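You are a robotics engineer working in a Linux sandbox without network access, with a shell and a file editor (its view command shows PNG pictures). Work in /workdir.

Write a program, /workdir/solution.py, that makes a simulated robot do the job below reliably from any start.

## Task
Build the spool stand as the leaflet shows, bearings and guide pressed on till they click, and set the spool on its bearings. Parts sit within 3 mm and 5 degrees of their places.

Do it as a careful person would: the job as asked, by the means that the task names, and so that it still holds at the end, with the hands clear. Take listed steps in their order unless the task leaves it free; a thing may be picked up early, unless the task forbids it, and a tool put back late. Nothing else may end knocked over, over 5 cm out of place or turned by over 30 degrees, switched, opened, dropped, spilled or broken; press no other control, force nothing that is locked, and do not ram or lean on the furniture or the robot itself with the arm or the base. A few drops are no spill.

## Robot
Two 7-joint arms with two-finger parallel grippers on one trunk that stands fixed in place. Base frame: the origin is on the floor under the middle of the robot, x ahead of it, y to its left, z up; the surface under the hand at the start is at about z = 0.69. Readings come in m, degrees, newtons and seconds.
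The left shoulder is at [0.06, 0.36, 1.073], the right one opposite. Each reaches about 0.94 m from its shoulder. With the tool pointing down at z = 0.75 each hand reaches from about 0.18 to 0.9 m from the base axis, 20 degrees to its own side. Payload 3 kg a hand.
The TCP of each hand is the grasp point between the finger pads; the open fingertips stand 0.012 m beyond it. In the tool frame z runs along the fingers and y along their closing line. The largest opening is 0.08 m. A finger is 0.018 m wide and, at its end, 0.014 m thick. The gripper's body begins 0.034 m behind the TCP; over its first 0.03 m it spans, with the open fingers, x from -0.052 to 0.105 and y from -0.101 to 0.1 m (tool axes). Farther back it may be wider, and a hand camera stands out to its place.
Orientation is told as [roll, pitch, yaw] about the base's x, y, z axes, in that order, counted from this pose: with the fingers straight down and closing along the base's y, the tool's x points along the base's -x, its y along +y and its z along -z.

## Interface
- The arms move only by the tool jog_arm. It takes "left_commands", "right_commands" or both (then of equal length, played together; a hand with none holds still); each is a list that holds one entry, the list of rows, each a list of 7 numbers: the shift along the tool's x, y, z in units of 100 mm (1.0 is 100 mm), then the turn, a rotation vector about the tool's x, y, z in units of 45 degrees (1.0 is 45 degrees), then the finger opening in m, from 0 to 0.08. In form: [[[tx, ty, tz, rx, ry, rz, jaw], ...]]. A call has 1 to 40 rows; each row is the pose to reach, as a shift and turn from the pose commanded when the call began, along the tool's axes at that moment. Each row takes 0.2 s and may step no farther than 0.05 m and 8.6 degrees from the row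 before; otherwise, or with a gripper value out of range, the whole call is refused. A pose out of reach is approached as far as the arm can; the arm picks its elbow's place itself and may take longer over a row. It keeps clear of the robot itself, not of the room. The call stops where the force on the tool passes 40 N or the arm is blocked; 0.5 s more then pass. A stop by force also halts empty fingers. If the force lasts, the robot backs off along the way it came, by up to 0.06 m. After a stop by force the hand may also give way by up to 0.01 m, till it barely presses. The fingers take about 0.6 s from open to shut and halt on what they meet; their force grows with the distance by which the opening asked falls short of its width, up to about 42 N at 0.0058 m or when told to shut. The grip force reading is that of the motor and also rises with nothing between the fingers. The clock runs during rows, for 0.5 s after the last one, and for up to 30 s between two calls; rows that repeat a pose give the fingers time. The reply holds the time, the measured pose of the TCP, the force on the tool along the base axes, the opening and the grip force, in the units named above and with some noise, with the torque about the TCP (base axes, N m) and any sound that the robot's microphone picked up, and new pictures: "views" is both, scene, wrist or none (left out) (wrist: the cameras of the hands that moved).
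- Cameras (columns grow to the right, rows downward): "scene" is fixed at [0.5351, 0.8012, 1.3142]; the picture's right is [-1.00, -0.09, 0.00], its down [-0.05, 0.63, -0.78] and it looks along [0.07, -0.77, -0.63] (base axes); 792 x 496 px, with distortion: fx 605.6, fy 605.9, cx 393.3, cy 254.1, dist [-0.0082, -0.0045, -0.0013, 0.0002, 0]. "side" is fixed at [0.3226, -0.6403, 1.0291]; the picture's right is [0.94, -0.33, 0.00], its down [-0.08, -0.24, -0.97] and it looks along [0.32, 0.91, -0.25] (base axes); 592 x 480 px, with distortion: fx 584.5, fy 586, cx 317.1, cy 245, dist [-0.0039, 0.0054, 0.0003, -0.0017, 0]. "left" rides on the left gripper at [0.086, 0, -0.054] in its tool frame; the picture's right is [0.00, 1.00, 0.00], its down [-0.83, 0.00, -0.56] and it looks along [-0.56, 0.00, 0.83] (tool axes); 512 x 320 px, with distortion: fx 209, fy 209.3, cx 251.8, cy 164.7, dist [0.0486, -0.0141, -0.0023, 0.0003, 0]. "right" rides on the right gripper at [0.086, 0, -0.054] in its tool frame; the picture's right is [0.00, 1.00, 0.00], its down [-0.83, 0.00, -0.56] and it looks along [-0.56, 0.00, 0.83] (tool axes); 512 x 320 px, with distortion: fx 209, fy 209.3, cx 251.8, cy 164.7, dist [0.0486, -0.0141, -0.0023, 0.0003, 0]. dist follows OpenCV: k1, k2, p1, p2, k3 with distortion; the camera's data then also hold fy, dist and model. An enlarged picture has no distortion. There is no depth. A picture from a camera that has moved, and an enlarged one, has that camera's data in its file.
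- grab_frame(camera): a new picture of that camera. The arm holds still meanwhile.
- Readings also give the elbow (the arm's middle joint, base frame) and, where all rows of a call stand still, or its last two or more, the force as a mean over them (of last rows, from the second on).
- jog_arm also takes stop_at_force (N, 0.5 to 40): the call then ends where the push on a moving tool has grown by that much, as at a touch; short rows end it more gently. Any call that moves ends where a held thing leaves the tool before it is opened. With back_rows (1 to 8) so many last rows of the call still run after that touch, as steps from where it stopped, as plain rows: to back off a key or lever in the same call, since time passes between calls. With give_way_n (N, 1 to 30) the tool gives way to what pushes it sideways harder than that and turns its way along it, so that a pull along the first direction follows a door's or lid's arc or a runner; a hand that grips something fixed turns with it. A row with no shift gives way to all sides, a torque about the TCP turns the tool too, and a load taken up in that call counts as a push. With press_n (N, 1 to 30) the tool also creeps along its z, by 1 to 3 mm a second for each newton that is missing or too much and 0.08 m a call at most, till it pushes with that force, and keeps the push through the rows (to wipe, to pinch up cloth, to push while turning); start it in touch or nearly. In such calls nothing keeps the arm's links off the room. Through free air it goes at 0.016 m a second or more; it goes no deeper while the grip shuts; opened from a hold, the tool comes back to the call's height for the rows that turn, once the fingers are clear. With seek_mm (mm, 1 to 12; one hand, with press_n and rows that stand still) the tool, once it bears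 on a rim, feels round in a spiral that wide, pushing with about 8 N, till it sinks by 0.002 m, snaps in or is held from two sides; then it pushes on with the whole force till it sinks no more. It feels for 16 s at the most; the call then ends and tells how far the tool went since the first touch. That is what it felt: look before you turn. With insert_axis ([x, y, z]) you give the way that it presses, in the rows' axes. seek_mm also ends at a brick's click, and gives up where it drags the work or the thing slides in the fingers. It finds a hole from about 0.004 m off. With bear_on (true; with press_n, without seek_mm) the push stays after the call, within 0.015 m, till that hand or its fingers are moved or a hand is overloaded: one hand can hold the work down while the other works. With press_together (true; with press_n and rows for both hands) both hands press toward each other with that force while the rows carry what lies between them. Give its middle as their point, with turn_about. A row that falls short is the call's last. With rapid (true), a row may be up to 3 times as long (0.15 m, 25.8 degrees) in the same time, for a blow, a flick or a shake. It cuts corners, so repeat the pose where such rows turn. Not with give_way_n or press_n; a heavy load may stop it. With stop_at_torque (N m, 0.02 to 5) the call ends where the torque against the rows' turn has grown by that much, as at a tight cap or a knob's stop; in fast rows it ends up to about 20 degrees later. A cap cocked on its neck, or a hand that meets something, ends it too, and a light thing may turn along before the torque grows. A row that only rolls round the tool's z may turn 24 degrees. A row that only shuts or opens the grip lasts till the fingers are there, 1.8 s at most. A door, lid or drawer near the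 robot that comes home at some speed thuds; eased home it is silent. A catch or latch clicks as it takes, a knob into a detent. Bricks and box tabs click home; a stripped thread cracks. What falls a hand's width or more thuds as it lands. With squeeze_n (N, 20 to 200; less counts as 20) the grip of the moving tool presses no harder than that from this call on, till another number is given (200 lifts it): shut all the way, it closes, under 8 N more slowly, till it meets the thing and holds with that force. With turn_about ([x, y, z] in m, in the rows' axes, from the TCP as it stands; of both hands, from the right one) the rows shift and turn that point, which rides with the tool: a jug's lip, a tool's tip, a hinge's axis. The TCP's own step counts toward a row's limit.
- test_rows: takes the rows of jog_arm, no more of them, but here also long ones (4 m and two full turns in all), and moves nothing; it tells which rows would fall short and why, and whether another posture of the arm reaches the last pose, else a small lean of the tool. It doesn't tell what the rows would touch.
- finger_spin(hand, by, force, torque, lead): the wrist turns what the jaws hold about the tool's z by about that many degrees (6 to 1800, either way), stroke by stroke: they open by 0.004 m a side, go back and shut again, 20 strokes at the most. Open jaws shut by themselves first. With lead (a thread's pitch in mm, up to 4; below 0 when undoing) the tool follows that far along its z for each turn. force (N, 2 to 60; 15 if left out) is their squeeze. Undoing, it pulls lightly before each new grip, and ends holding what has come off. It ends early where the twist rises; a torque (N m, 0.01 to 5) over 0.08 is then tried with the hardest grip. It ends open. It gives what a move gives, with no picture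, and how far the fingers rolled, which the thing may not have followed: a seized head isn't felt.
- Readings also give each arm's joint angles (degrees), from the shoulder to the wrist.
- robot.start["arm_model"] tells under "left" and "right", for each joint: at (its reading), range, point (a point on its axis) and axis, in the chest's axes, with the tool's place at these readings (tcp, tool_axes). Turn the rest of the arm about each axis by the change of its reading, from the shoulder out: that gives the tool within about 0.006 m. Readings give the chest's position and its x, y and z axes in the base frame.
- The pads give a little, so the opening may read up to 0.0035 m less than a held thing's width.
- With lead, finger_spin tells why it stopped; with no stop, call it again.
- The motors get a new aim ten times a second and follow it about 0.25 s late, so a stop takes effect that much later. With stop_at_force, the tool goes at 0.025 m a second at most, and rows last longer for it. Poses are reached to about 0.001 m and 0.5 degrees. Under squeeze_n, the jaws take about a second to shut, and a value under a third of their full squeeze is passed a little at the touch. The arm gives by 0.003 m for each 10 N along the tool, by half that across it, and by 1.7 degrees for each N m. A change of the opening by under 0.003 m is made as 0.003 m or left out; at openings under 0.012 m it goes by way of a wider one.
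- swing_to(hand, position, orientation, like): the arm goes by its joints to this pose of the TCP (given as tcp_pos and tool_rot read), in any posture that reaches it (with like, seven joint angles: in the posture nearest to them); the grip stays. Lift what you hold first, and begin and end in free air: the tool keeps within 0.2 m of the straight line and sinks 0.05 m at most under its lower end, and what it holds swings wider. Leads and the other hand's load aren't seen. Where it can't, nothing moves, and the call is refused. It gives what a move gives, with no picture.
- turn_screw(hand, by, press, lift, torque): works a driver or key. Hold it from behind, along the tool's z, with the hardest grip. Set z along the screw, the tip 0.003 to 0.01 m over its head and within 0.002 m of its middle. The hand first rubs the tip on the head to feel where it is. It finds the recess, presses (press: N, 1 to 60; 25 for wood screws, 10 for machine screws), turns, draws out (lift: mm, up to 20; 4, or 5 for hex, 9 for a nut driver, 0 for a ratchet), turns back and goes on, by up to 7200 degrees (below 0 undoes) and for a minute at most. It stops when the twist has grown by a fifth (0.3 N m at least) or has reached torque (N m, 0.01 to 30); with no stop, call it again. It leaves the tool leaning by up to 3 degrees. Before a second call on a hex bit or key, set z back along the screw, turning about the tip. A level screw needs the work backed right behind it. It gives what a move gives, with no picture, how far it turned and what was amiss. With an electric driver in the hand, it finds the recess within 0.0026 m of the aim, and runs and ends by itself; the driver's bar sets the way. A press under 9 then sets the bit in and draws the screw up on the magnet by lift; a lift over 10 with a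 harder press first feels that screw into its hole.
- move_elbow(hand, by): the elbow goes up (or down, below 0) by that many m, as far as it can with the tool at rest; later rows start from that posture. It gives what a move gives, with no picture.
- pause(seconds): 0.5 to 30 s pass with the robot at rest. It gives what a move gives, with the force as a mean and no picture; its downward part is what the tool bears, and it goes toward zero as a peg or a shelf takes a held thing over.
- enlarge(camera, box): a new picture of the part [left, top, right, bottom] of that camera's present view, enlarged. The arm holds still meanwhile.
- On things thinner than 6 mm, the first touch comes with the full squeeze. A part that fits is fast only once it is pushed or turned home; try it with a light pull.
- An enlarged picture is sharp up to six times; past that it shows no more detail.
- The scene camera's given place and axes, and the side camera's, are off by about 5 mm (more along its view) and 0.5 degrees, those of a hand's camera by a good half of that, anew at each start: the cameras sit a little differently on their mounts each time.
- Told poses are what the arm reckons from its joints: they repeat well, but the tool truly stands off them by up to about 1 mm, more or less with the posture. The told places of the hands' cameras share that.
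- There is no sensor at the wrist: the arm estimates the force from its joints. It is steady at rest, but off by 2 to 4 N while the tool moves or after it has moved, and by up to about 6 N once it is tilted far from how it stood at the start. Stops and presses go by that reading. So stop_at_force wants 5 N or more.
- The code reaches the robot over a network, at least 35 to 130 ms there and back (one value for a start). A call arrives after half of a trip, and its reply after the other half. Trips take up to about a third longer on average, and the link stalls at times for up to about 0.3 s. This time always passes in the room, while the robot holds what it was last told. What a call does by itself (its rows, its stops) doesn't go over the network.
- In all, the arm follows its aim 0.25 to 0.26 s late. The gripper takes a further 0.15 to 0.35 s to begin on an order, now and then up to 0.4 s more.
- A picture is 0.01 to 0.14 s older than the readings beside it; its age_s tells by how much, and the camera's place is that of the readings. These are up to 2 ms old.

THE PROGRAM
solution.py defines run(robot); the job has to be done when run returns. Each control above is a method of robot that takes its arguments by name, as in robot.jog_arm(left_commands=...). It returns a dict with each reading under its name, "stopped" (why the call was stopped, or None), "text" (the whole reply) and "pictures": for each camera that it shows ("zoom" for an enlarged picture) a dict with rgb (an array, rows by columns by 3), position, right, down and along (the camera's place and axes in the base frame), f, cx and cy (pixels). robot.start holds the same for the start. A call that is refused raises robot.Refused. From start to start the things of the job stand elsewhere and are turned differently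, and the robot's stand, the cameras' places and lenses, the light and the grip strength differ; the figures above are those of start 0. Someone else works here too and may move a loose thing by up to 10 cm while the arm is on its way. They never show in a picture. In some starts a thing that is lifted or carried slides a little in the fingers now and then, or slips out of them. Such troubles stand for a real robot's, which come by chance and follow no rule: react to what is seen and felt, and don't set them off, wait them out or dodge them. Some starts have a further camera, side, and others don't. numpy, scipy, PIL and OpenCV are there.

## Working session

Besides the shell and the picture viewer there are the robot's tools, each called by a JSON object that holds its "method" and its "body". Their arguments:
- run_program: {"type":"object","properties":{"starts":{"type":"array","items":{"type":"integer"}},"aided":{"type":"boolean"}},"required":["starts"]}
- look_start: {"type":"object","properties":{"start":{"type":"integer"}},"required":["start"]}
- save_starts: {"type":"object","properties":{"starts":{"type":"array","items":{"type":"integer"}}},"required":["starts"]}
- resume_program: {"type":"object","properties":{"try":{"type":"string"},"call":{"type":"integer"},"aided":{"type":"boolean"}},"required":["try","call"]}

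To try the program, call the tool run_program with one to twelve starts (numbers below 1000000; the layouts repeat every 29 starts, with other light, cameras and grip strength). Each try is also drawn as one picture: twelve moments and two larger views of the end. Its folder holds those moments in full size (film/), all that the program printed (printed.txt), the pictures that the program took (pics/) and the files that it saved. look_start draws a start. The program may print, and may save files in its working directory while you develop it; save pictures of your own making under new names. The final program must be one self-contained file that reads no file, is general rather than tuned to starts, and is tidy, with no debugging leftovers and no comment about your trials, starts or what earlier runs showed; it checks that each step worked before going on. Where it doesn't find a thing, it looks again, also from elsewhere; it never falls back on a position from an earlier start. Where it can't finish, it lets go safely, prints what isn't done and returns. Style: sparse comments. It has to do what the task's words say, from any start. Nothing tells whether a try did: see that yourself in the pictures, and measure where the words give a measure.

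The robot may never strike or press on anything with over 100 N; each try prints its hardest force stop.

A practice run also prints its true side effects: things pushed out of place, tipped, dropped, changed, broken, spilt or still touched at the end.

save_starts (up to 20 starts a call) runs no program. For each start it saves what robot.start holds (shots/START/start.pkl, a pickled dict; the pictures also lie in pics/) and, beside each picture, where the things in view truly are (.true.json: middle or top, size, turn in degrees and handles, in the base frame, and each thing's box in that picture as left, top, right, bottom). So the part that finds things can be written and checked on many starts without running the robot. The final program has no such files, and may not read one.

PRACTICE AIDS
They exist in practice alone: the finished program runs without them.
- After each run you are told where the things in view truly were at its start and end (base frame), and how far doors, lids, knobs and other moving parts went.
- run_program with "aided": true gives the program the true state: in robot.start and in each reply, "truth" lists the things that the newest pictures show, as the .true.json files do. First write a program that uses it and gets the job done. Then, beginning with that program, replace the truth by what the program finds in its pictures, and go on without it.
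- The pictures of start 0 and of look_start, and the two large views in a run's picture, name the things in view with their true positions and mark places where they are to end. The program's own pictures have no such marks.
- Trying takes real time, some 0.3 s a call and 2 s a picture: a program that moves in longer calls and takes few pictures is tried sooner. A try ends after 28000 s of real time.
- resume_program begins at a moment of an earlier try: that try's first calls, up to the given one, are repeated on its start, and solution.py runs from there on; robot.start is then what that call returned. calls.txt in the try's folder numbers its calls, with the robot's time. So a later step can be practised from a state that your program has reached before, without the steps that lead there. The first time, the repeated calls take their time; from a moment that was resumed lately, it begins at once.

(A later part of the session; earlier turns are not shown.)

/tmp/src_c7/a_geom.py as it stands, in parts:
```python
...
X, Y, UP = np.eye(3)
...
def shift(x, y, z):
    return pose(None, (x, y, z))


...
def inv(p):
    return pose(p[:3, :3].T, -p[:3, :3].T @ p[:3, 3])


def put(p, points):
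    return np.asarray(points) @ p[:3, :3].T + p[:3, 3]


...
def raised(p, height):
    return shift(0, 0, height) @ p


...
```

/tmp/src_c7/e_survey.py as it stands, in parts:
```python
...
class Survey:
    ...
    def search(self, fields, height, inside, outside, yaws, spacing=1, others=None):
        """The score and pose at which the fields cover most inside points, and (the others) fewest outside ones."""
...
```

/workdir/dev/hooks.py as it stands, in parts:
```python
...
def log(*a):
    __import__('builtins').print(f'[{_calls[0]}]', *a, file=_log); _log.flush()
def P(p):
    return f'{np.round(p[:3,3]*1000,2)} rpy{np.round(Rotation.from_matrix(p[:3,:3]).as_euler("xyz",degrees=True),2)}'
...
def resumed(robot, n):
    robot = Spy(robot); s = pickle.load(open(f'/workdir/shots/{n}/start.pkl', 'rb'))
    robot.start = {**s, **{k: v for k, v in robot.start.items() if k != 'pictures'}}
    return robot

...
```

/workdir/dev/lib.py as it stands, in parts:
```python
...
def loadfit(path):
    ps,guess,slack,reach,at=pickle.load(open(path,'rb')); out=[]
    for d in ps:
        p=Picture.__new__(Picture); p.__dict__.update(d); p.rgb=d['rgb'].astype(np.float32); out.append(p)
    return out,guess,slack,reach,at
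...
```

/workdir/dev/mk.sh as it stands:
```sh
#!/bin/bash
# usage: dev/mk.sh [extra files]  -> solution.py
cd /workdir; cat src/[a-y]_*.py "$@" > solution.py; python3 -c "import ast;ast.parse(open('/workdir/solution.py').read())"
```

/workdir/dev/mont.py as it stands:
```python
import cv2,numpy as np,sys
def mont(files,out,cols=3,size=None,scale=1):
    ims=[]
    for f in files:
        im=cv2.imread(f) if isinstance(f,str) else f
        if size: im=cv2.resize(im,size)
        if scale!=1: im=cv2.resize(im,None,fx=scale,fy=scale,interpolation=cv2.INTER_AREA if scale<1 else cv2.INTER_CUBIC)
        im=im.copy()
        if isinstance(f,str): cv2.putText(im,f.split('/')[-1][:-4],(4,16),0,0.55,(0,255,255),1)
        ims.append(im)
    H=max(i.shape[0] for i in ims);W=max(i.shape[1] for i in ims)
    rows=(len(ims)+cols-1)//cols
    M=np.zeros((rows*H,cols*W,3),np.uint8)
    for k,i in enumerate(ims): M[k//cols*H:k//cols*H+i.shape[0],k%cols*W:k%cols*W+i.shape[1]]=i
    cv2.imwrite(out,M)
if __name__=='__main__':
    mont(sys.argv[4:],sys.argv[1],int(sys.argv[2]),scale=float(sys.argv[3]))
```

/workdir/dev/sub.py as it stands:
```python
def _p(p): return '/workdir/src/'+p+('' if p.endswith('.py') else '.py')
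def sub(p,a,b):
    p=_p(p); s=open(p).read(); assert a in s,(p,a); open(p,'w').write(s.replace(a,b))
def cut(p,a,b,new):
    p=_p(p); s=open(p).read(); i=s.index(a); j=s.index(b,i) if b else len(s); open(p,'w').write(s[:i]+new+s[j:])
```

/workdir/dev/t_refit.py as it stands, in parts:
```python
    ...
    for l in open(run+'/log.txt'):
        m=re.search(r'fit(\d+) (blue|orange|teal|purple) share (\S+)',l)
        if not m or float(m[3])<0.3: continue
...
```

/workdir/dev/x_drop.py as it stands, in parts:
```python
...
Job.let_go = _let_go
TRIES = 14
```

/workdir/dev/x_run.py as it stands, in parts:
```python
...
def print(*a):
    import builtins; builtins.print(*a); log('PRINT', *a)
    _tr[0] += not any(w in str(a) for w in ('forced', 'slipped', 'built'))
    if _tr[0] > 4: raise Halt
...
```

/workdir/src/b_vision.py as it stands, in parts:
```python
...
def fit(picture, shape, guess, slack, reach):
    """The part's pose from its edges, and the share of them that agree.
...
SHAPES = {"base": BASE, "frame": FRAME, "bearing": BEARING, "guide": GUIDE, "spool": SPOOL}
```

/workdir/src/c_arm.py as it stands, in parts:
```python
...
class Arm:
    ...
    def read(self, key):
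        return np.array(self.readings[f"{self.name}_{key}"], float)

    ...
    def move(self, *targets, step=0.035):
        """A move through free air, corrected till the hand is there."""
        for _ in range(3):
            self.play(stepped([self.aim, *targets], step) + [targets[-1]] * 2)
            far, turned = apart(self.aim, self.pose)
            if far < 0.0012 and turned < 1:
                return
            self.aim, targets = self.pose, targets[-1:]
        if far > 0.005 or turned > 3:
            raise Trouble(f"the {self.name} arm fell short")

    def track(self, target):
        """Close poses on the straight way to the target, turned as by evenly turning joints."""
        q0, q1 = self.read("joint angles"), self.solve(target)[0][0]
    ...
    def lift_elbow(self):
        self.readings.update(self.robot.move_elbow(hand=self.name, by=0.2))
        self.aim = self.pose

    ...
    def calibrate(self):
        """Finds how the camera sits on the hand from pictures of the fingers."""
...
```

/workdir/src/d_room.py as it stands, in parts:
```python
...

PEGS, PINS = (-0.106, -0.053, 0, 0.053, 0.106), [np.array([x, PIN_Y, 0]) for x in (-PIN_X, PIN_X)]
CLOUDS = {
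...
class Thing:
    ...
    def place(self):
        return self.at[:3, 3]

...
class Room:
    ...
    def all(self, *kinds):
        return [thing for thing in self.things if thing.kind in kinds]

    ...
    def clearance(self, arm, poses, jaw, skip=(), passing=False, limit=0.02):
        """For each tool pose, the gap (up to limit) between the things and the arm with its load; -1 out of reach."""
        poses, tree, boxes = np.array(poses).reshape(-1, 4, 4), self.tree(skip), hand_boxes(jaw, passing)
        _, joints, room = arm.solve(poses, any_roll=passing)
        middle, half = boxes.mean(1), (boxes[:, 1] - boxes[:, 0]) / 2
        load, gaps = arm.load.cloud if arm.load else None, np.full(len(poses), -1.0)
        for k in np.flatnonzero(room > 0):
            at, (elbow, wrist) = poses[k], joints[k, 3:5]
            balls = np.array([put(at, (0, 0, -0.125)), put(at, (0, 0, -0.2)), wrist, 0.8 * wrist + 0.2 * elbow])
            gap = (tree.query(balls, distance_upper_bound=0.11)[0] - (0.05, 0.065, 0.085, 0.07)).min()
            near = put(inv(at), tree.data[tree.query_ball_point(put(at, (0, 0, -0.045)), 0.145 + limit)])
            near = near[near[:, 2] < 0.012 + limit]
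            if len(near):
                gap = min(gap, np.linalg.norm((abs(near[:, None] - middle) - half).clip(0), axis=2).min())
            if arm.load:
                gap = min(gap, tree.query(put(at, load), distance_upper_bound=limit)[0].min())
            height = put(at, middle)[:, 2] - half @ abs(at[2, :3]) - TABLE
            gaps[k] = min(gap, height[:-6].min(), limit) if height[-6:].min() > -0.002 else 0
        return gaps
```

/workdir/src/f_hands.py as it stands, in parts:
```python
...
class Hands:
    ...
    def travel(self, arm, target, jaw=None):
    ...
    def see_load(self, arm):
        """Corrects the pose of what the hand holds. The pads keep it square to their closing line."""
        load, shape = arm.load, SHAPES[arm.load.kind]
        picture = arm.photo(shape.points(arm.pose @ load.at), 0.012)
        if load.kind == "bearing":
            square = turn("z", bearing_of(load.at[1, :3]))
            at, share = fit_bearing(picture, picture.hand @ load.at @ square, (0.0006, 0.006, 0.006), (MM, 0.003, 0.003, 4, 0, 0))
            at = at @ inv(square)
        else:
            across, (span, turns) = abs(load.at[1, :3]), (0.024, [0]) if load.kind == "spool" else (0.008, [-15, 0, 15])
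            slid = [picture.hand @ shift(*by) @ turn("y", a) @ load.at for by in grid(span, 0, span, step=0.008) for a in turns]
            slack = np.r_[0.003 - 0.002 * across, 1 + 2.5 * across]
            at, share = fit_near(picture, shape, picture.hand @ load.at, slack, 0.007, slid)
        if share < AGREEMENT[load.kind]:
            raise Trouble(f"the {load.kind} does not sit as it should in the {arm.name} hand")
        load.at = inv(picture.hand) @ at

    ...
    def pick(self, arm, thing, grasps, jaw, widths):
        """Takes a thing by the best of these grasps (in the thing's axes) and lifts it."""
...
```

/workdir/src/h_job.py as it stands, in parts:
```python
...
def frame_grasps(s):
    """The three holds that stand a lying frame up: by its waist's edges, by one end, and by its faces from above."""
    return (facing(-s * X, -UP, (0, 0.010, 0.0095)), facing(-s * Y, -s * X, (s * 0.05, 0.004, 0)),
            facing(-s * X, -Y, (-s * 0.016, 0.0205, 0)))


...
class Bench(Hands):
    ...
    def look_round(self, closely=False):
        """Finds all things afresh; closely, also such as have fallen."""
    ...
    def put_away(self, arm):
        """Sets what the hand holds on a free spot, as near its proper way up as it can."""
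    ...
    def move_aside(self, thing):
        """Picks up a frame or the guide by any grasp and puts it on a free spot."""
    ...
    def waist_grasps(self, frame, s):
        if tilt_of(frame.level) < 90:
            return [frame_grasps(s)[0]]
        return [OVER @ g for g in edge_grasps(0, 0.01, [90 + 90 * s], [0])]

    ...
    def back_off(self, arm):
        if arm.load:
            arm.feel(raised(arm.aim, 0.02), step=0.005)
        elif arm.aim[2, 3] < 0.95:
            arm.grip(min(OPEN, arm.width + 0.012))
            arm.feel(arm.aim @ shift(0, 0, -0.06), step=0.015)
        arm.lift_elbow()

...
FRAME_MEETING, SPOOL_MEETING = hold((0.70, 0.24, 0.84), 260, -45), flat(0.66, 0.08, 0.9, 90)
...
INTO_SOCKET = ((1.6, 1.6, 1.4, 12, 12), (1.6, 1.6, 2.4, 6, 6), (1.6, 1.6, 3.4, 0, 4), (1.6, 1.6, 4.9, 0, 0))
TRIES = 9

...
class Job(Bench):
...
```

```bash
cd /workdir; L(){ sed 's/  */ /g' runs/$1/log.txt | awk -v a=$2 -v b=$3 '{n=substr($1,2)+0; if(n>=a&&n<=b)print}' | cut -c1-${4:-170}; }; grep -h PRINT runs/048_start4*/log.txt | cut -c1-80; n=$(grep "PRINT the guide" runs/048_start42/log.txt | sed 's/\[\([0-9]*\).*/\1/'); L 048_start42 $((n-6)) $n;  n=$(grep "PRINT the guide" runs/048_start43/log.txt | sed 's/\[\([0-9]*\).*/\1/'); L 048_start43 $((n-48)) $((n-22)) 150
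```

```text
[260] PRINT the guide: the left arm fell short
[339] PRINT The stand is built and carries the spool.
[20] PRINT the first frame: the frame is not where it was
[220] PRINT the second frame: the bearing slipped out of the left hand
[412] PRINT the guide: the guide does not go into its socket
[491] PRINT The stand is built and carries the spool.
[254] fit103 teal share 0.73 [670.31 108.59 718.99] rpy[ 0.22 0.47 -138.46] moved [-0.4 0.37 -2.62] [-0.03 0.44 0.11]
[255] fit104 blue share 0.99 [709.92 167.86 705.87] rpy[ 0.19 0.44 -138.29] moved [-0.3 -0.83 -0.13] [0.19 0.44 0.09]
[255] >> lower left 6 0.001
[256] jog l t=618.8 [669.4 109.1 768.3] [ 0.1 40.5 131.5] F [-0.7 -0.6 3.3] w 0.0097 q [ 57 108 61] {'stop_at_force': 6} stopped in row 19 (left hand): touch
[256] << lower 9.49
[257] jog l t=620.0 [669.4 109.2 773.4] [ 0.1 40.5 131.5] F [ 0.5 -0.4 -0.1] w 0.0097 q [ 56 108 61] 
[257] >> insert 12 
[258] jog l t=621.8 [651.9 118.8 773. ] [-11.3 48.2 124.3] F [ 0.8 -1.4 0.9] w 0.0097 q [ 42 123 118] left hand out of reach, approached as far as the arm can: row 6 (row
[258] off [ 9.4 -4. 1.4] 5.3
[259] jog l t=622.7 [652.2 119.3 773.1] [-11.3 48.2 124.3] F [ 0.6 -2. 0.9] w 0.0097 q [ 42 123 118] left hand out of reach, approached as far as the arm can: row 1 (row 
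[259] off [ 9.7 -3.5 1.5] 5.3
[260] jog l t=623.5 [652.5 120.3 773.3] [-11.3 48.2 123.7] F [ 0.8 -2.2 0.2] w 0.0097 q [ 42 123 118] left hand out of reach, approached as far as the arm can: row 1 (row
[260] off [10. -2.5 1.7] 5.4
[260] !! insert the left arm fell short
[260] !! plant_guide the left arm fell short
[260] PRINT the guide: the left arm fell short
[260] >> recover False
[364] jog l t=860.8 [702.6 189. 757.6] [-0.3 0.5 49.2] F [ 0.7 -1.1 -0.2] w 0.0 q [ 4 97 66] 
[364] << press 0.6
[364] >> plant_guide
[364] >> pick left guide 0.034 
[365] jog l t=862.1 [702.3 188.7 801.4] [-0.3 0.5 49.2] F [ 2. -1. -0.5] w 0.0 q [ 4 99 66] 
[366] jog l t=868.7 [ 576.2 -212.1 804.3] [-0.5 0.2 -4.3] F [ 0.1 -1.1 -1. ] w 0.0341 q [15 62 49] 
[366] off [1.8 0.6 2.2] 0.6
[367] jog l t=869.9 [ 574.3 -213. 802.6] [-0.2 -0.2 -4.3] F [ 1.3 -1.4 -1.1] w 0.0341 q [14 62 50] 
[368] fit146 teal share 0.73 [ 575.06 -211.63 694. ] rpy[ 0.01 -0.18 -94.66] moved [-1.11 0.57 0. ] [ 0.01 -0.18 -0.18]
[369] jog l t=871.3 [ 575.4 -212. 794.8] [ 0.2 0.1 -4.8] F [ 0.2 -0.6 -1.1] w 0.0341 q [14 61 49] 
[369] >> lower left 
[370] jog l t=874.1 [ 575.1 -212. 756.6] [ 0.2 0.1 -4.8] F [ 0.9 -1.6 -0.1] w 0.0341 q [13 58 49] {'stop_at_force': 10} 
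[370] << lower 0.6
[371] jog l t=875.7 [ 575.1 -212. 756.6] [ 0.2 0.1 -4.8] F [ 0.8 -1.5 0. ] w 0.0099 q [13 58 49] 
[372] jog l t=877.5 [ 574.8 -212. 781.6] [ 0.2 0.1 -4.8] F [ 1.5 -1.4 0.1] w 0.0099 q [14 60 49] 
[372] >> feel_foot 
[373] jog l t=882.8 [681.6 95.8 787. ] [ 0. -0.1 -41. ] F [-2.1 -2.4 1.2] w 0.0097 q [21 95 -4] 
[373] off [-0.2 -1.5 2.4] 0.3
[374] jog l t=884.0 [681.9 96.1 787. ] [ 0. 0. -41.1] F [-3. -4.1 4.9] w 0.0097 q [21 95 -4] 
[374] off [ 0.1 -1.2 2.4] 0.2
[375] jog l t=885.2 [682.5 97.1 786.4] [ 0.1 0. -41.2] F [-3. -4.3 9.6] w 0.0099 q [21 95 -4] 
[375] off [ 0.7 -0.2 1.8] 0.2
[375] >> see_load left
[376] fit147 teal share 0.60 [681.39 92.22 726.93] rpy[ 2.07 -4.81 -130.84] moved [4.58 2.25 3.1 ] [ 1.9 -4.61 0.41]
[377] fit148 blue share 0.75 [720.5 172.73 706.21] rpy[ -0.27 0.01 -130.83] moved [-11.9 -4.22 0.21] [-0.27 0.01 0.17]
[377] fit149 blue share 0.21 [716.28 176.38 706.36] rpy[ 0.1 -0.2 -130.66] moved [ 3.5 -2.08 0.36] [ 0.1 -0.2 0.17]
[377] fit150 blue share 0.54 [721.67 174.1 706.28] rpy[ -0.29 0.05 -130.82] moved [ 1.69 -0.01 0.28] [-0.29 0.05 0.01]
[377] fit151 blue share 0.32 [723.57 172.4 706.52] rpy[ -0.06 -0.21 -130.87] moved [ 1.74 -0.96 0.52] [-0.06 -0.21 -0.04]
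[377] fit152 blue share 0.21 [716.69 176.06 706.26] rpy[ -0.3 -0.19 -130.04] moved [-0.03 -1.56 0.26] [-0.29 -0.19 0.79]
[377] fit153 blue share 0.75 [720.5 172.73 706.21] rpy[ -0.27 0.01 -130.83] moved [-0. -0. 0.21] [-0.27 0.01 0. ]
[377] fit154 blue share 0.56 [722.42 171.03 706.32] rpy[ 0. -0.09 -130.85] moved [ 0.03 -0.93 0.32] [ 0. -0.09 -0.02]
[377] fit155 blue share 0.07 [714.59 173.17 705.91] rpy[ -0.02 0. -129.72] moved [ 0.02 -1.26 -0.09] [-0.02 0. 1.11]
[377] fit156 blue share 0.52 [718.69 170.67 706.36] rpy[ -0.27 0.11 -130.81] moved [-0.76 -0.03 0.36] [-0.27 0.11 0.02]
[377] fit157 blue share 0.29 [720.02 168.45 707.02] rpy[ 0.01 0.06 -130.82] moved [ 0.05 -1.06 1.02] [0.01 0.06 0.01]
[377] >> lower left 6 0.001
[378] jog l t=889.9 [683.8 103.9 770.6] [ 2.2 1.3 -41.3] F [ 0.5 -0.9 -1.1] w 0.0097 q [19 94 -2] {'stop_at_force': 6} stopped in row 17 (left hand): 
[378] << lower 16.92
[379] jog l t=891.1 [683.3 103.9 776. ] [ 2.6 1.1 -41.2] F [-0.2 -1.3 -1.6] w 0.0097 q [19 94 -2] 
[379] >> insert 12 
[380] jog l t=893.9 [654.4 121.3 773.6] [ 17.3 -9.6 -41.3] F [ 1.8 -2.7 -1.8] w 0.0097 q [ 1 111 23] 
[380] off [-1.5 0.9 0.7] 0.7
[381] jog l t=895.1 [656.1 120.6 772.7] [ 16.9 -10. -40.6] F [ 2.3 -1.6 -1.2] w 0.0097 q [ 1 110 23] 
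[381] >> lower left 6 0.001
[382] jog l t=897.4 [656.1 120.2 768.4] [ 16.9 -10. -40.6] F [ 0.7 -1.7 -0.5] w 0.0097 q [ 1 110 23] {'stop_at_force': 6} stopped in row 8 (left hand)
[382] << lower 3.51
[383] jog l t=905.4 [670.2 121.3 770.4] [ 5. 1.8 -41.2] F [-0.5 -0.2 8. ] w 0.0097 q [16 99 0] {'stop_at_force': 25} 
[383] off [ 1.2 -0.2 5.2] 0.3
[383] >> lower left 8 0.001
[384] jog l t=906.8 [671.6 121.3 770.1] [ 4.9 1.8 -41.2] F [-2.2 -0.7 13.1] w 0.0097 q [16 99 0] {'stop_at_force': 8} 
[384] off [ 1.9 -0.3 7.5] 0.3
[384] << lower 7.5
[384] << insert 0.5
[384] >> feel_foot 
[385] jog l t=909.0 [684. 111.5 786.8] [ 4.7 2.1 -41.2] F [-1.2 -1.9 -1.4] w 0.0097 q [17 95 -1] 
[385] >> see_load left
[386] fit158 teal share 0.64 [689.26 114.19 725.64] rpy[ 2.28 5.06 -131.13] moved [-4.85 -1.64 3.46] [ 2.3 5.24 -0.44]
[387] fit159 blue share 0.44 [722.61 181.33 706.82] rpy[ -0.22 0.21 -131.21] moved [-7.89 -4.02 0.82] [-0.22 0.21 -0.38]
[387] fit160 blue share 0.08 [721.62 187.57 706.22] rpy[ 0.03 0.15 -129.98] moved [-0.54 -1.36 0.22] [0.03 0.15 1.23]
[387] fit161 blue share 0.42 [725.01 183.99 706.53] rpy[ -0.23 -0.03 -131.25] moved [-0.08 0.05 0.53] [-0.23 -0.03 -0.03]
[387] fit162 blue share 0.26 [730.56 186.08 706.1 ] rpy[ -0.12 0.03 -131.26] moved [-5.31 -0.65 0.1 ] [-0.12 0.03 -0.04]
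[387] fit163 blue share 0.07 [719.19 184.45 705.76] rpy[ 0.06 -0.03 -130.96] moved [-0.09 -1.13 -0.24] [ 0.06 -0.03 0.26]
[387] fit164 blue share 0.45 [722.62 181.33 706.78] rpy[ -0.21 0.18 -131.22] moved [-0. 0.01 0.78] [-0.21 0.18 -0.01]
[387] fit165 blue share 0.28 [724.65 179.53 706.74] rpy[ -0.08 0.22 -131.22] moved [ 0. -0.78 0.74] [-0.08 0.22 -0.01]
[387] fit166 blue share 0.10 [718.62 180.48 705.77] rpy[ -0.05 -0.09 -128.28] moved [-0.23 1.06 -0.23] [-0.04 -0.09 2.93]
[387] fit167 blue share 0.42 [719.94 178.2 706.53] rpy[ -0.25 -0.04 -131.25] moved [0.62 0.05 0.53] [-0.25 -0.04 -0.04]
[387] fit168 blue share 0.24 [722.66 177.02 705.92] rpy[ -0.14 -0.02 -131.27] moved [-0.29 -0.62 -0.08] [-0.14 -0.02 -0.05]
[387] >> lower left 6 0.001
[388] jog l t=914.8 [687.9 115.2 770.4] [ 1.7 3.2 -41.2] F [-0.7 -2.4 -0.8] w 0.0097 q [18 92 -4] {'stop_at_force': 6} stopped in row 22 (left hand): 
[388] off [1.7 0.4 0.6] 0.4
[388] << lower 14.96
[389] jog l t=916.0 [687.1 115.2 776.1] [ 1.2 3.3 -41.3] F [-1.6 -1.5 0.7] w 0.0097 q [19 92 -5] 
[389] >> insert 12 
[390] jog l t=918.6 [660.2 129. 774. ] [ 10.6 -7.4 -40.2] F [ 0.3 -1.5 -0.3] w 0.0097 q [ 9 109 10] 
[390] >> lower left 6 0.001
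```

```bash
cd /workdir; head -c 600 runs/047_start43/calls.txt; ls runs/047_start43 runs/047_start43/pics | head -20; ls runs/047_start43/pics | wc -l; cat runs/047_start43/printed.txt
```

```text
1 1.6 s jog_arm
2 3.2 s jog_arm
3 3.3 s enlarge
4 5.1 s jog_arm
5 5.2 s enlarge
6 7.8 s jog_arm
7 9.6 s jog_arm
8 9.7 s enlarge
9 11.7 s jog_arm
10 11.8 s enlarge
11 14.3 s jog_arm
12 16.6 s jog_arm
13 16.6 s enlarge
14 16.8 s enlarge
15 17.8 s enlarge
16 20.8 s enlarge
17 26.5 s jog_arm
18 28.2 s jog_arm
19 35.0 s jog_arm
20 35.1 s enlarge
21 36.4 s jog_arm
22 38.6 s jog_arm
23 40.2 s jog_arm
24 41.5 s jog_arm
25 43.1 s jog_arm
26 44.7 s jog_arm
27 45.6 s move_elbow
28 46.5 s move_elbow
29 48.5 s jog_arm
30 50.2 s jog_arm
31 57.2 s jog_arm
32 58.4 s jog_arm
33 65.0 s jog_arm
34 65.1 s enlargeruns/047_start43:
calls.txt
film
film.png
pics
printed.txt
solution.py

runs/047_start43/pics:
000_left.json
000_left.png
000_right.json
000_right.png
000_scene.json
000_scene.png
000_side.json
000_side.png
003_zoom.json
003_zoom.png
006_zoom.json
412
the first frame: the frame slipped out of the left hand
the first frame: the frame slipped out of the left hand
the first frame: the frame slipped out of the left hand
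the first frame: the frame slipped out of the left hand
the first frame: the frame slipped out of the left hand
the first frame: the frame slipped out of the left hand
The stand is built and carries the spool.
```

```bash
cd /workdir; L(){ sed 's/  */ /g' runs/$1/log.txt | awk -v a=$2 -v b=$3 '{n=substr($1,2)+0; if(n>=a&&n<=b)print}' | cut -c1-${4:-170}; };  L 048_start43 350 364 150 | grep -v off; python3 dev/mont.py /tmp/a.png 3 1 runs/048_start43/fit{145,146,147,148,158,159}_0.jpg
```

```text
[350] jog l t=832.0 [691.1 180.4 743.1] [ 0.1 -0.1 48.7] F [ 1. -1.3 -1. ] w 0.0077 q [ 5 99 69] 
[350] >> see_load left
[351] fit125 orange share 0.76 [702.41 193.42 722.77] rpy[90.04 0.44 48.81] moved [ 0.97 0.42 -0.2 ] [ 0.24 0.19 -0.39]
[352] fit126 blue share 0.91 [716.69 163.46 706.41] rpy[ 0.12 -0.2 -131.41] moved [-0.6 1.61 0.41] [ 0.12 -0.2 -0.08]
[352] fit127 blue share 0.00 [716.38 168.4 706. ] rpy[ 0. 0. -131.41] moved [0. 0. 0.] [0. 0. 0.]
[352] fit128 blue share 0.64 [717.45 164.39 706.35] rpy[ 0.09 -0.28 -131.38] moved [ 2.3 -0.04 0.35] [ 0.09 -0.28 0.03]
[352] fit129 blue share 0.00 [721.63 163.77 706. ] rpy[ 0. 0. -131.41] moved [0. 0. 0.] [0. 0. 0.]
[352] fit130 blue share 0.91 [716.69 163.46 706.41] rpy[ 0.12 -0.2 -131.41] moved [0. 3.5 0.41] [ 0.12 -0.2 0. ]
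[352] fit131 blue share 0.91 [716.69 163.46 706.41] rpy[ 0.12 -0.21 -131.41] moved [0. 0. 0.41] [ 0.12 -0.21 -0. ]
[352] fit132 blue share 0.40 [718.04 161.94 707.56] rpy[ -0.2 -0.11 -130.63] moved [ 0.24 -1.48 1.56] [-0.2 -0.12 0.79]
[352] fit133 blue share 0.00 [711.75 163.15 706. ] rpy[ 0. 0. -131.41] moved [0. 0. 0.] [0. 0. 0.]
[352] fit134 blue share 0.43 [714.24 160.65 706.41] rpy[ 0.05 -0.29 -131.44] moved [0.23 0.02 0.41] [ 0.05 -0.29 -0.03]
[352] fit135 blue share 0.09 [714.61 160.54 705.56] rpy[ -0.01 0.12 -128.34] moved [ 0.06 -3.13 -0.44] [-0.01 0.12 3.08]
[352] >> insert 5 
[353] jog l t=834.2 [690.4 180.2 734.1] [-12.1 -5.4 49.9] F [-0.1 -1. -0.1] w 0.0077 q [ 3 108 71] 
[353] >> lower left 6 0.001
[354] jog l t=836.9 [690.6 180.3 729.3] [-12.1 -5. 49.7] F [-1.2 0.4 -0.3] w 0.0077 q [ 4 107 71] {'stop_at_force': 6} stopped in row 10 (left hand): 
[354] << lower 3.14
[355] jog l t=844.9 [690.2 176.6 719.5] [ 0. -0.1 48.7] F [ 0.1 -2.3 -0.1] w 0.0077 q [ 4 97 69] {'stop_at_force': 25} 
[355] >> lower left 8 0.001
[356] jog l t=846.3 [690.5 176.7 718.8] [ 0. -0.4 48.8] F [-0.7 -2.8 2.1] w 0.0077 q [ 4 97 69] {'stop_at_force': 8} 
[356] << lower 0.6
[356] << insert 7.4
[357] jog l t=847.7 [690.3 177. 718.3] [ 0. -0.4 48.8] F [ 0.2 -1.8 1.1] w 0.0216 q [ 4 97 69] 
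[358] jog l t=849.5 [690.7 176.5 762.6] [ 0. -0.4 48.8] F [ 0.4 -1.7 -1.2] w 0.0216 q [ 4 100 69] 
[359] fit136 blue share 0.91 [715.87 160.98 705.99] rpy[ 0.05 -0.27 -131. ] moved [ 2.4 1.03 -0.01] [ 0.05 -0.27 0.41]
[359] fit137 blue share 0.00 [715.53 165.92 706. ] rpy[ 0. 0. -131.] moved [0. 0. 0.] [0. 0. 0.]
[359] fit138 blue share 0.50 [717.67 163.02 706.17] rpy[ -0.05 -0.2 -131.03] moved [0.78 0.02 0.17] [-0.05 -0.2 -0.04]
[359] fit139 blue share 0.00 [720.81 161.32 706. ] rpy[ 0. 0. -131.] moved [0. 0. 0.] [0. 0. 0.]
[359] fit140 blue share 0.91 [715.87 160.98 705.99] rpy[ 0.05 -0.27 -131. ] moved [ 0. 3.5 -0.01] [ 0.05 -0.27 0. ]
[359] fit141 blue share 0.91 [715.87 160.98 705.99] rpy[ 0.05 -0.27 -131. ] moved [ 0. -0. -0.01] [ 0.05 -0.27 0. ]
[359] fit142 blue share 0.27 [717.29 159.44 706.86] rpy[ -0.01 -0.39 -129.94] moved [ 0.23 -1.42 0.86] [-0. -0.39 1.06]
[359] fit143 blue share 0.00 [710.93 160.63 706. ] rpy[ 0. 0. -131.] moved [0. 0. 0.] [0. 0. 0.]
[359] fit144 blue share 0.53 [714.59 159.41 706.47] rpy[ -0.13 0.03 -131.06] moved [-1.48 0.06 0.47] [-0.13 0.03 -0.06]
[359] fit145 blue share 0.34 [716.87 159.66 707.26] rpy[ -0.01 -0.6 -129.73] moved [-3.16 -1.88 1.26] [-0. -0.6 1.27]
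[359] >> press 0 15 base
[360] jog l t=851.0 [691.2 176.6 774.5] [ 0. -0.4 48.8] F [-1. -1.6 -0.6] w 0.0216 q [ 4 100 69] 
[361] jog l t=853.2 [702.7 189. 757.4] [-0.3 0.4 49.2] F [-0.8 -2.5 -0.2] w 0.0 q [ 4 97 67] 
[362] jog l t=855.0 [702.9 189.1 738.6] [-0.3 0.4 49.2] F [-1.8 -1.9 0. ] w 0.0 q [ 4 96 67] 
[362] >> lower left 15 0.001
[363] jog l t=859.4 [702.5 188.8 728.6] [-0.2 0.4 49.2] F [-0.5 -0.8 -0.8] w 0.0 q [ 4 96 67] {'stop_at_force': 15} stopped in row 19 (left hand): tou
[363] << lower 13.6
[364] jog l t=860.8 [702.6 189. 757.6] [-0.3 0.5 49.2] F [ 0.7 -1.1 -0.2] w 0.0 q [ 4 97 66] 
[364] << press 0.6
[364] >> plant_guide
[364] >> pick left guide 0.034 
```

View /tmp/a.png

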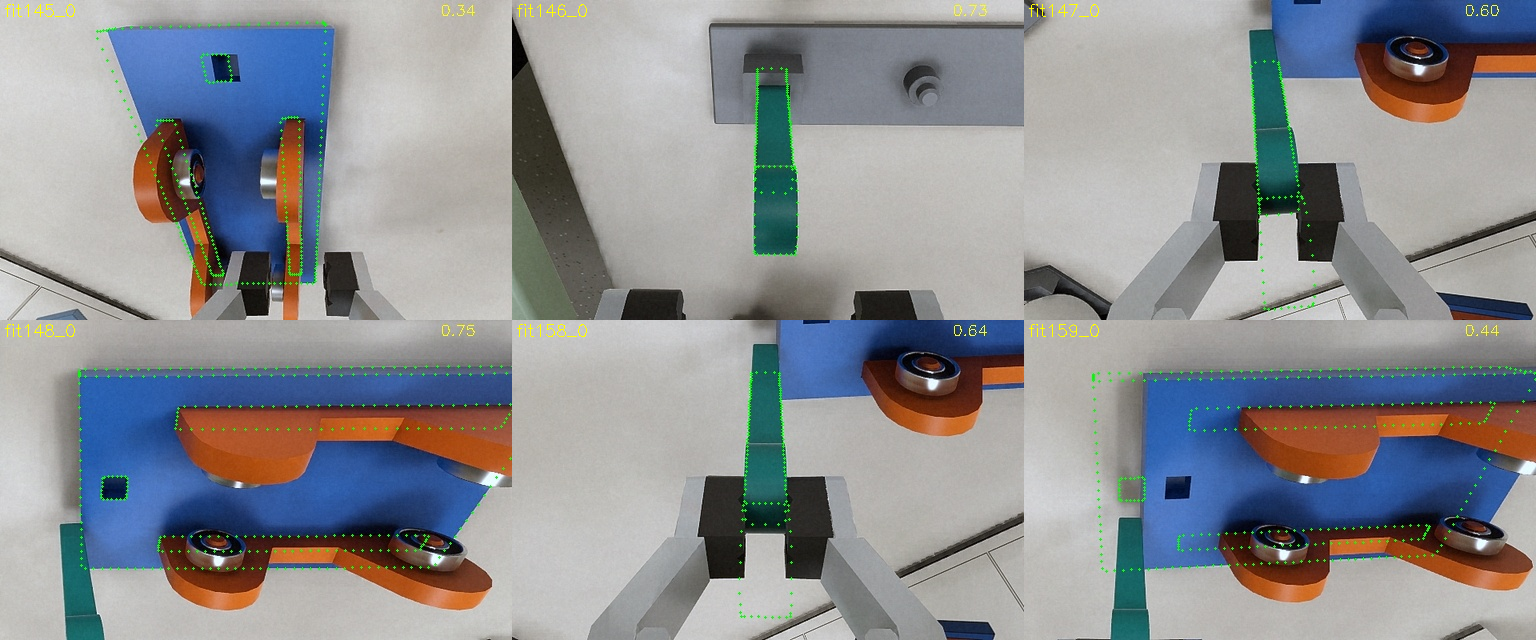

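```bash
cd /workdir/dev; sed -n '/^def fit(/,$p' ../src/b_vision.py | head -90; cat > t_hit.py <<'E'
from lib import *
import re
for run in sorted(glob.glob('/workdir/runs/04[2-8]_*/log.txt')):
    lines=open(run).read().split('\n')
    for i,l in enumerate(lines):
        if '>> see_load' in l and ' teal ' in lines[i+1]:
            n=int(re.search(r'fit(\d+)',lines[i+1]).group(1))
            (p,),guess,slack,reach,at=loadfit(run.replace('log.txt',f'fit{n:03d}.pkl'))
            out=[]
            for d in (0,-0.008,-0.016,-0.024):
                a,s=fit(p,SHAPES['guide'],guess@shift(0,0,d),slack,reach); out.append(f'{s:.2f}@{(inv(guess)@a)[2,3]*1000:5.1f}')
            print(run[14:25],n,*out)
E
python3 t_hit.py; grep -B1 -A0 move_elbow ../runs/047_start43/calls.txt | grep jog
```

```text
def fit(picture, shape, guess, slack, reach):
    """The part's pose from its edges, and the share of them that agree.

    slack: how far each of the guess's own six freedoms may be off (m, degrees; 0 holds it)."""
    slack, x = np.r_[slack[:3], np.radians(slack[3:])], np.zeros(6)
    scale = picture.f / np.linalg.norm(shape.points(guess).mean(0) - picture.camera[:3, 3])
    for step in (reach, reach, reach / 2, reach / 4, 0.5 * MM, 0.4 * MM):
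        edges = find_edges(picture, shape, guess @ twist(x * slack), step)
        if len(edges[0]) < 8:
            return guess, 0.0
        x = refine(lambda y: misfit(picture, guess @ twist(y * slack), edges), x, max(0.5, 0.25 * step * scale))
    at = guess @ twist(x * slack)
    return at, float((abs(misfit(picture, at, edges)) < max(1, 0.2 * MM * scale)).sum() / edges[3])


def fit_near(picture, shape, guess, slack, reach, others):
    """Like fit; where few edges agree, it tries the other guesses too."""
    at, share = fit(picture, shape, guess, slack, reach)
    if share < 0.55:
        far, more = max((fit(picture, shape, other, slack, reach) for other in others), key=lambda f: f[1])
        if more > max(share + 0.15, 0.55):
            return far, more
    return at, share


def fit_level(picture, shape, guess, reach):
    """Like fit, for a part that rests level. The base's crease and outline are easily taken for each other."""
    slack = (reach / 2, reach / 2, MM * (shape is not GUIDE), 0.4, 0.4, 4)
    at, share = fit(picture, shape, guess, slack, reach)
    level = flat(*at[:2, 3], guess[2, 3], bearing_of(at[:3, 0]))
    others = [level @ shift(*by) for by in grid(0.0035, 0.0035, 0, step=0.0035) if shape is BASE and share < 0.95]
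    return max([(at, share)] + [fit(picture, shape, other, slack, 0.002) for other in others], key=lambda f: f[1])


def box(x0, x1, y0, y1):
    return np.array([(x0, y0), (x1, y0), (x1, y1), (x0, y1)])


# ---------------------------------------------------------------- the parts
# Base: origin in the middle of its top, x toward the guide's socket.
# Frame: origin in the middle of its foot, half-way through the plate; y to the lobes, z along the pins.
# Bearing: origin in the middle of its upper face. Guide: origin at its foot, x through the eye.
# Spool: origin in its middle, y along its axis.

BASE_HEIGHT, BASE_OUTLINE = 0.016, box(-0.084, 0.084, -0.043, 0.043)
SLOT_X, SLOT_Y, SLOT_DEPTH, SOCKET_X = -0.012, 0.0285, 0.010, 0.070
PLATE, PIN_X, PIN_Y, PIN_TOP, BEARING_TOP = 0.008, 0.042, 0.028, 0.0135, 0.0125
EYE, SOCKET_DEPTH, SPOOL_HEIGHT = 0.067, 0.010, 0.087
LOBE = [(0.042 + 0.018 * np.cos(a), 0.032 + 0.018 * np.sin(a)) for a in np.radians(np.arange(0, 151, 15))]
FRAME_OUTLINE = np.array([(-0.06, 0), (0.06, 0), *LOBE, (0.014, 0.02), (-0.014, 0.02), *[(-x, y) for x, y in LOBE[::-1]]])
BASE_HOLES = [box(SLOT_X - 0.0603, SLOT_X + 0.0603, y - 0.0042, y + 0.0042) for y in (SLOT_Y, -SLOT_Y)]
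BASE_HOLES.append(box(SOCKET_X - 0.0052, SOCKET_X + 0.0052, -0.0052, 0.0052))


def base_shape():
    shape = Shape("blue", 0.18)
    shape.prism(BASE_OUTLINE, -0.014, 0, 0.004)
    shape.loop(BASE_OUTLINE, 0, 1, Shape.CREASE, 0.004)
    for hole in BASE_HOLES:
        shape.loop(hole, 0, 1, Shape.HOLE, 0.004, outward=-1, least=6)
    return shape


def frame_shape():
    shape = Shape("orange")
    shape.prism(FRAME_OUTLINE, -PLATE / 2, PLATE / 2, 0.003)
    return shape


def bearing_shape():
    shape = Shape()
    shape.ring(0.00586, -0.0003, 1, Shape.STEP, 24)
    shape.ring(0.00931, -0.0003, 1, Shape.STEP, 36, outward=-1)
    return shape


def circle(radius, n):
    return np.array([heading(a)[:2] * radius for a in np.arange(n) * 360 / n])


def guide_shape():
    shape = Shape("teal")
    shape.prism(box(-0.005, 0.005, -0.005, 0.005), 0, 0.055, 0.003)
    shape.prism(circle(0.011, 24), -0.005, 0.005, 0.003, facing(Y, X, (0, 0, EYE)))
    return shape


def spool_shape():
    shape = Shape("purple")
    for a in range(0, 360, 5):
042_start20 94 0.82@  1.6 0.71@  1.6 0.73@-18.9 0.37@-24.6
042_start21 95 0.81@ -1.9 0.79@ -2.0 0.59@-16.0 0.56@-18.7
042_start22 134 0.92@  1.1 0.95@  0.4 0.65@ -9.2 0.49@-21.0
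042_start23 94 0.79@ -1.6 0.81@ -3.9 0.64@-16.0 0.55@-17.7
042_start24 123 0.79@ -2.1 0.84@ -4.7 0.60@-14.7 0.46@-30.4
046_start19 76 0.79@ -2.4 0.80@ -2.5 0.62@-16.0 0.51@-19.2
046_start25 128 0.75@ -2.6 0.77@ -2.7 0.60@-15.5 0.56@-18.3
046_start26 140 0.77@  2.7 0.83@ -0.6 0.53@-14.6 0.47@-23.7
046_start27 89 0.83@ -6.3 0.83@ -6.7 0.78@-12.7 0.70@-23.8
046_start28 93 0.80@ -1.4 0.80@ -1.6 0.60@-14.5 0.45@-29.9
048_start42 103 0.75@ -2.6 0.83@-11.7 0.84@-13.0 0.58@-24.2
048_start42 115 0.78@ -1.1 0.79@ -2.6 0.64@-16.0 0.56@-18.9
048_start43 147 0.60@  3.1 0.70@ -4.3 0.84@-18.5 0.83@-19.5
048_start43 158 0.64@  3.5 0.83@-15.6 0.83@-15.9 0.84@-17.3
048_start43 169 0.67@  1.2 0.85@-16.2 0.84@-16.5 0.82@-17.6
048_start43 180 0.68@  0.0 0.83@-16.3 0.84@-16.6 0.83@-18.0
048_start43 201 0.83@ -1.9 0.83@ -2.0 0.60@-14.6 0.58@-17.7
26 44.7 s jog_arm
176 405.9 s jog_arm
303 699.4 s jog_arm
377 866.8 s jog_arm
465 1079.3 s jog_arm
552 1276.1 s jog_arm
769 1817.7 s jog_arm
771 1824.8 s jog_arm
```

```bash
cd /workdir/runs/047_start43; ls pics | grep zoom.png | sed 's/_zoom.png//' | tr '\n' ' ' | head -c 900; echo; grep -c enlarge calls.txt; python3 - <<'E'
import glob,os
calls=[l.split() for l in open('calls.txt')]
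en=[int(c[0]) for c in calls if c[3]=='enlarge']
z=sorted(glob.glob('pics/*zoom.png'),key=lambda f:int(os.path.basename(f).split('_')[0]))
m=dict(zip(en,z)); out=[]
for s in (176,303,377,465,552):
    b=[c for c in en if c<s][-3:]
    print(s,[(c,m[c][5:9]) for c in b],' '.join(f"{c[0]}:{c[3][0]}{float(c[1])-float(calls[int(c[0])-2][1]):.1f}" for c in calls[s-22:s]))
    out+= [m[c] for c in b]+[m[[c for c in en if c>s][4]]]
os.system('python3 /workdir/dev/mont.py /tmp/a.png 4 0.7 '+' '.join(out))
E
```

```text
003 006 009 012 015 016 018 019 025 043 044 045 046 052 055 060 062 065 067 070 072 075 078 081 083 086 088 091 093 095 101 114 118 131 142 143 144 145 150 154 162 163 177 184 185 198 202 219 220 221 222 225 228 230 232 235 237 239 241 243 245 247 250 252 255 257 259 261 266 279 283 285 288 297 298 313 315 323 324 337 341 355 356 357 358 362 364 366 368 370 372 374 376 379 381 383 385 387 389 392 394 397 401 414 417 433 434 435 436 440 442 445 447 449 452 454 456 458 461 463 465 467 469 471 473 475 478 491 493 506 511 525 526 527 528 531 534 536 538 540 542 544 546 548 550 553 555 557 559 562 565 567 571 582 584 597 601 615 616 617 618 622 624 626 628 630 632 634 636 638 640 642 644 647 649 651 654 656 658 671 675 681 692 701 702 709 719 733 736 743 753 763 764 771 780 786 787 803 809 820 821 830 
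202
176 [(152, '185_'), (164, '198_'), (168, '202_')] 155:j1.6 156:j1.2 157:j1.1 158:j2.4 159:j1.8 160:j6.3 161:j1.6 162:j1.0 163:j4.7 164:e0.0 165:j1.3 166:j8.2 167:j2.2 168:e0.1 169:j1.3 170:j1.2 171:j2.2 172:j1.6 173:j1.8 174:j4.4 175:j1.8 176:j1.7
303 [(280, '324_'), (293, '337_'), (296, '341_')] 282:j2.6 283:j1.6 284:j1.2 285:j1.1 286:j5.2 287:j1.8 288:j6.6 289:j1.6 290:j1.1 291:j4.0 292:j1.2 293:e0.1 294:j1.3 295:j3.4 296:e0.1 297:j1.3 298:j2.2 299:j1.4 300:j1.8 301:j2.3 302:j1.9 303:j1.8
377 [(353, '401_'), (366, '414_'), (369, '417_')] 356:j1.8 357:j6.3 358:j1.7 359:j2.4 360:j1.8 361:j6.4 362:j1.6 363:j1.1 364:j2.8 365:j1.2 366:e0.1 367:j1.2 368:j2.2 369:e0.0 370:j1.3 371:j2.2 372:j1.6 373:j1.8 374:j8.1 375:j1.1 376:j1.5 377:j1.6
465 [(441, '493_'), (454, '506_'), (458, '511_')] 444:j1.8 445:j5.9 446:j1.4 447:j2.7 448:j1.8 449:j6.1 450:j1.4 451:j1.1 452:j3.6 453:j1.2 454:e0.1 455:j1.3 456:j7.0 457:j2.0 458:e0.1 459:j1.3 460:j2.2 461:j1.5 462:j1.9 463:j7.3 464:j1.7 465:j1.6
552 [(529, '584_'), (541, '597_'), (545, '601_')] 531:j2.8 532:j1.8 533:j5.8 534:j1.7 535:j2.4 536:j1.8 537:j6.1 538:j1.6 539:j1.1 540:j2.6 541:e0.1 542:j1.3 543:j7.6 544:j2.2 545:e0.1 546:j1.2 547:j2.3 548:j1.5 549:j1.8 550:j2.7 551:j1.8 552:j1.6
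```

View /tmp/a.png

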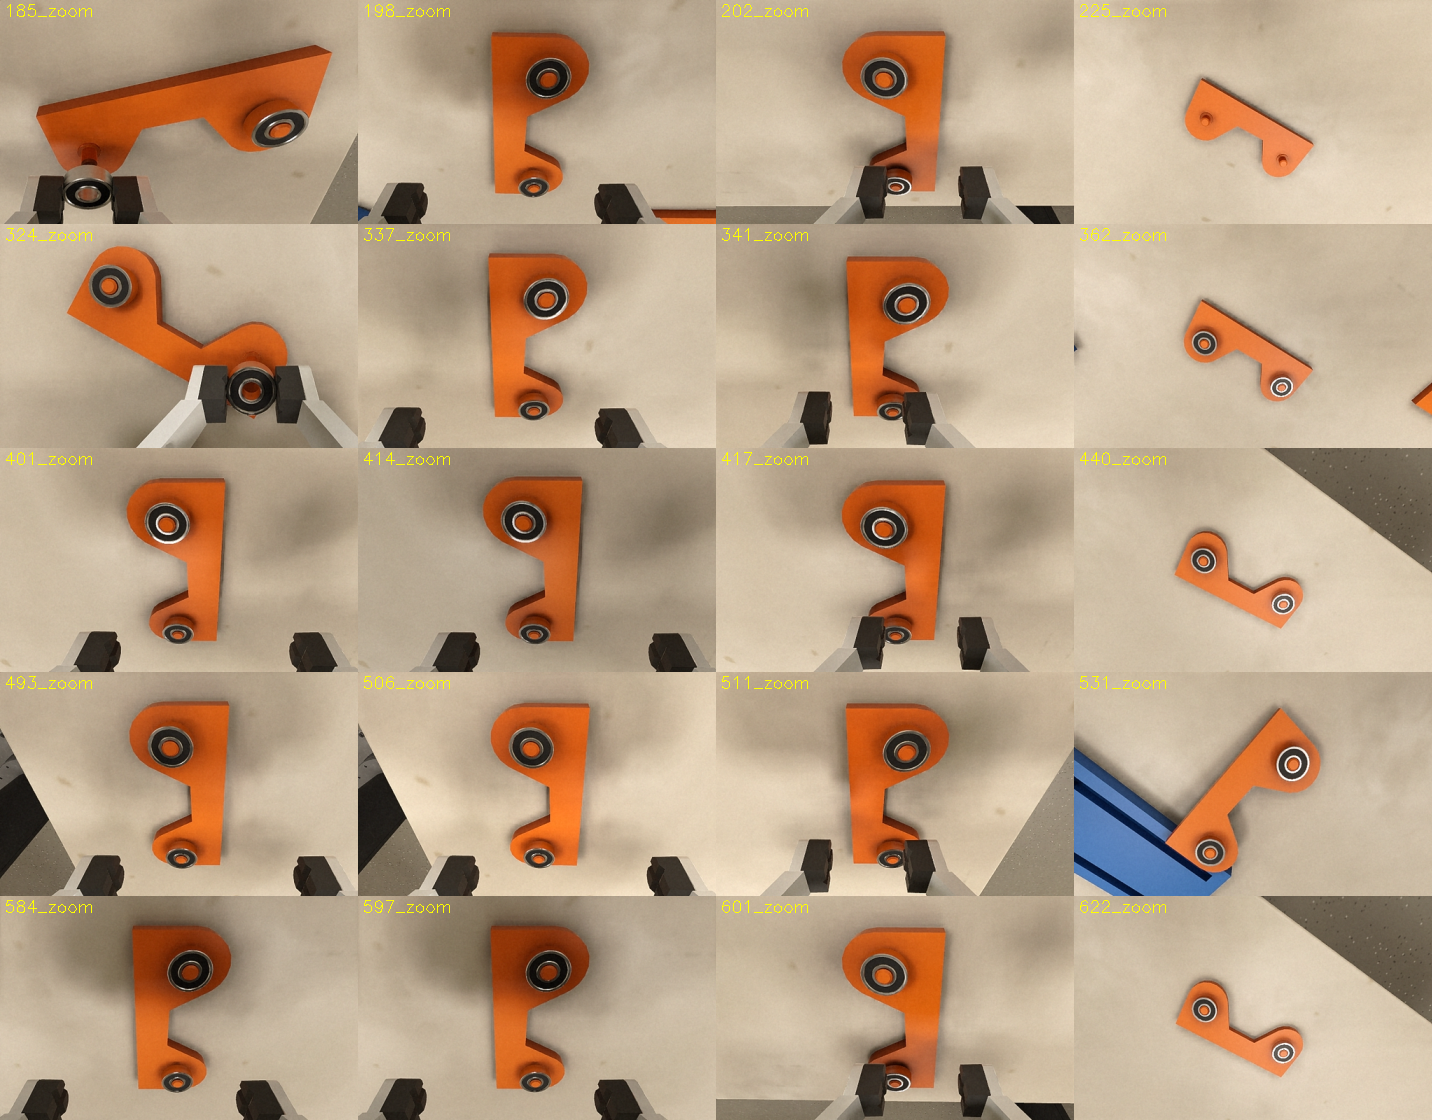

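```bash
cd /workdir/dev; cat > e1.py <<'E'
from sub import *
sub('b_vision','''    if share < 0.55:
        far, more''','''    if share < 0.72:
        far, more''')
sub('b_vision','max(share + 0.15, 0.55)','max(share + 0.12, 0.55)')
sub('f_hands','(0.008, [-15, 0, 15])','(0.016, [-15, 0, 15])')
sub('d_room','''tree.query(put(at, load), distance_upper_bound=limit)''','''tree.query(put(at, load) - UP * SAG * passing, distance_upper_bound=limit)''')
sub('d_room','''PEGS, PINS = (''','''SAG = 0.008  # allowance for a load that slides down in the fingers
PEGS, PINS = (''')
sub('c_arm','''                return
            self.aim, targets = self.pose, targets[-1:]
''','''                return
            if far > 0.005 or turned > 3:
                self.lift_elbow()
            self.aim, targets = self.pose, targets[-1:]
''')
sub('h_job','TRIES = 9','TRIES = 14')
E
python3 e1.py; sed -i 's/if share < 0.55:/if share < 0.72:/' hooks.py; cat > x_hit.py <<'E'
def run(robot):
    robot = resumed(robot, 14); j = Job(robot); left = j.left
    left.jaw = 0.04; left.move(raised(left.aim, 0.2)); j.calibrate(); j.look_round()
    for k in range(8):
        try:
            frame = min(j.room.all('frame'), key=lambda f: f.place[1]); s = (-1, 1)[k % 2]
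            if frame.askew: frame = j.move_aside(frame)
            j.pick(left, frame, j.waist_grasps(frame, s), 0.036, (0.015, 0.025))
            j.see_load(left); log('LIFT', P(left.load.at), left.width, left.read('gripper_force'))
            j.travel(left, FRAME_MEETING @ inv(frame_grasps(s)[0]) @ inv(left.load.at))
            j.see_load(left); log('MEET', P(left.load.at), left.width)
            j.put_away(left)
        except Trouble as e:
            log('TROUBLE', e); j.back_off(left); j.look_round()
E
cd ..; dev/mk.sh dev/hooks.py dev/x_hit.py
```

```text
(no output)
```

{"method": "resume_program", "body": {"try": "047_start43", "call": 168, "aided": true}}

```text
start 43: the program crashed; ended at 401 s after 8 calls; force stops 0; side effects: none; picture: runs/049_start43/film.png
truly, at the start (base frame, m): stand base middle [0.743, -0.064, 0.698], turned -143.0 degrees; side frame middle [0.575, 0.138, 0.699], turned -79.0 degrees; side frame middle [0.809, 0.137, 0.699], turned -127.0 degrees; sample spool middle [0.776, -0.228, 0.766], turned -16.0 degrees; ball bearing middle [0.592, 0.0, 0.705], turned -95.0 degrees; ball bearing middle [0.588, -0.053, 0.705], turned -95.0 degrees; ball bearing middle [0.584, -0.106, 0.705], turned -95.0 degrees; ball bearing middle [0.58, -0.159, 0.705], turned -95.0 degrees; filament guide middle [0.575, -0.212, 0.733], turned -95.0 degrees; peg board middle [0.584, -0.106, 0.699], turned -95.0 degrees; spool cradle middle [0.776, -0.228, 0.698], turned -16.0 degrees
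truly, at the end (base frame, m): stand base middle [0.718, 0.166, 0.698], turned -133.0 degrees; side frame middle [0.603, 0.349, 0.699], turned -1.0 degrees; side frame middle [0.72, 0.49, 0.699], turned -90.0 degrees; sample spool middle [0.776, -0.228, 0.766], turned -16.0 degrees; ball bearing middle [0.561, 0.352, 0.703], turned -31.0 degrees; ball bearing middle [0.645, 0.351, 0.703], turned -59.0 degrees; ball bearing middle [0.584, -0.106, 0.705], turned -95.0 degrees; ball bearing middle [0.58, -0.159, 0.705], turned -95.0 degrees; filament guide middle [0.575, -0.212, 0.733], turned -95.0 degrees
Traceback (most recent call last):
  File "solution.py", line 1906, in run
    left.jaw = 0.04; left.move(raised(left.aim, 0.2)); j.calibrate(); j.look_round()
                                                       ~~~~~~~~~~~^^
  File "solution.py", line 1218, in calibrate
    arm.move(hold(OVERVIEW[arm.name] + (0.04, 0, -0.02), 0, 15))
    ~~~~~~~~^^^^^^^^^^^^^^^^^^^^^^^^^^^^^^^^^^^^^^^^^^^^^^^^^^^^
  File "solution.py", line 505, in move
    raise Trouble(f"the {self.name} arm fell short")
<run_path>.Trouble: the left arm fell short
```

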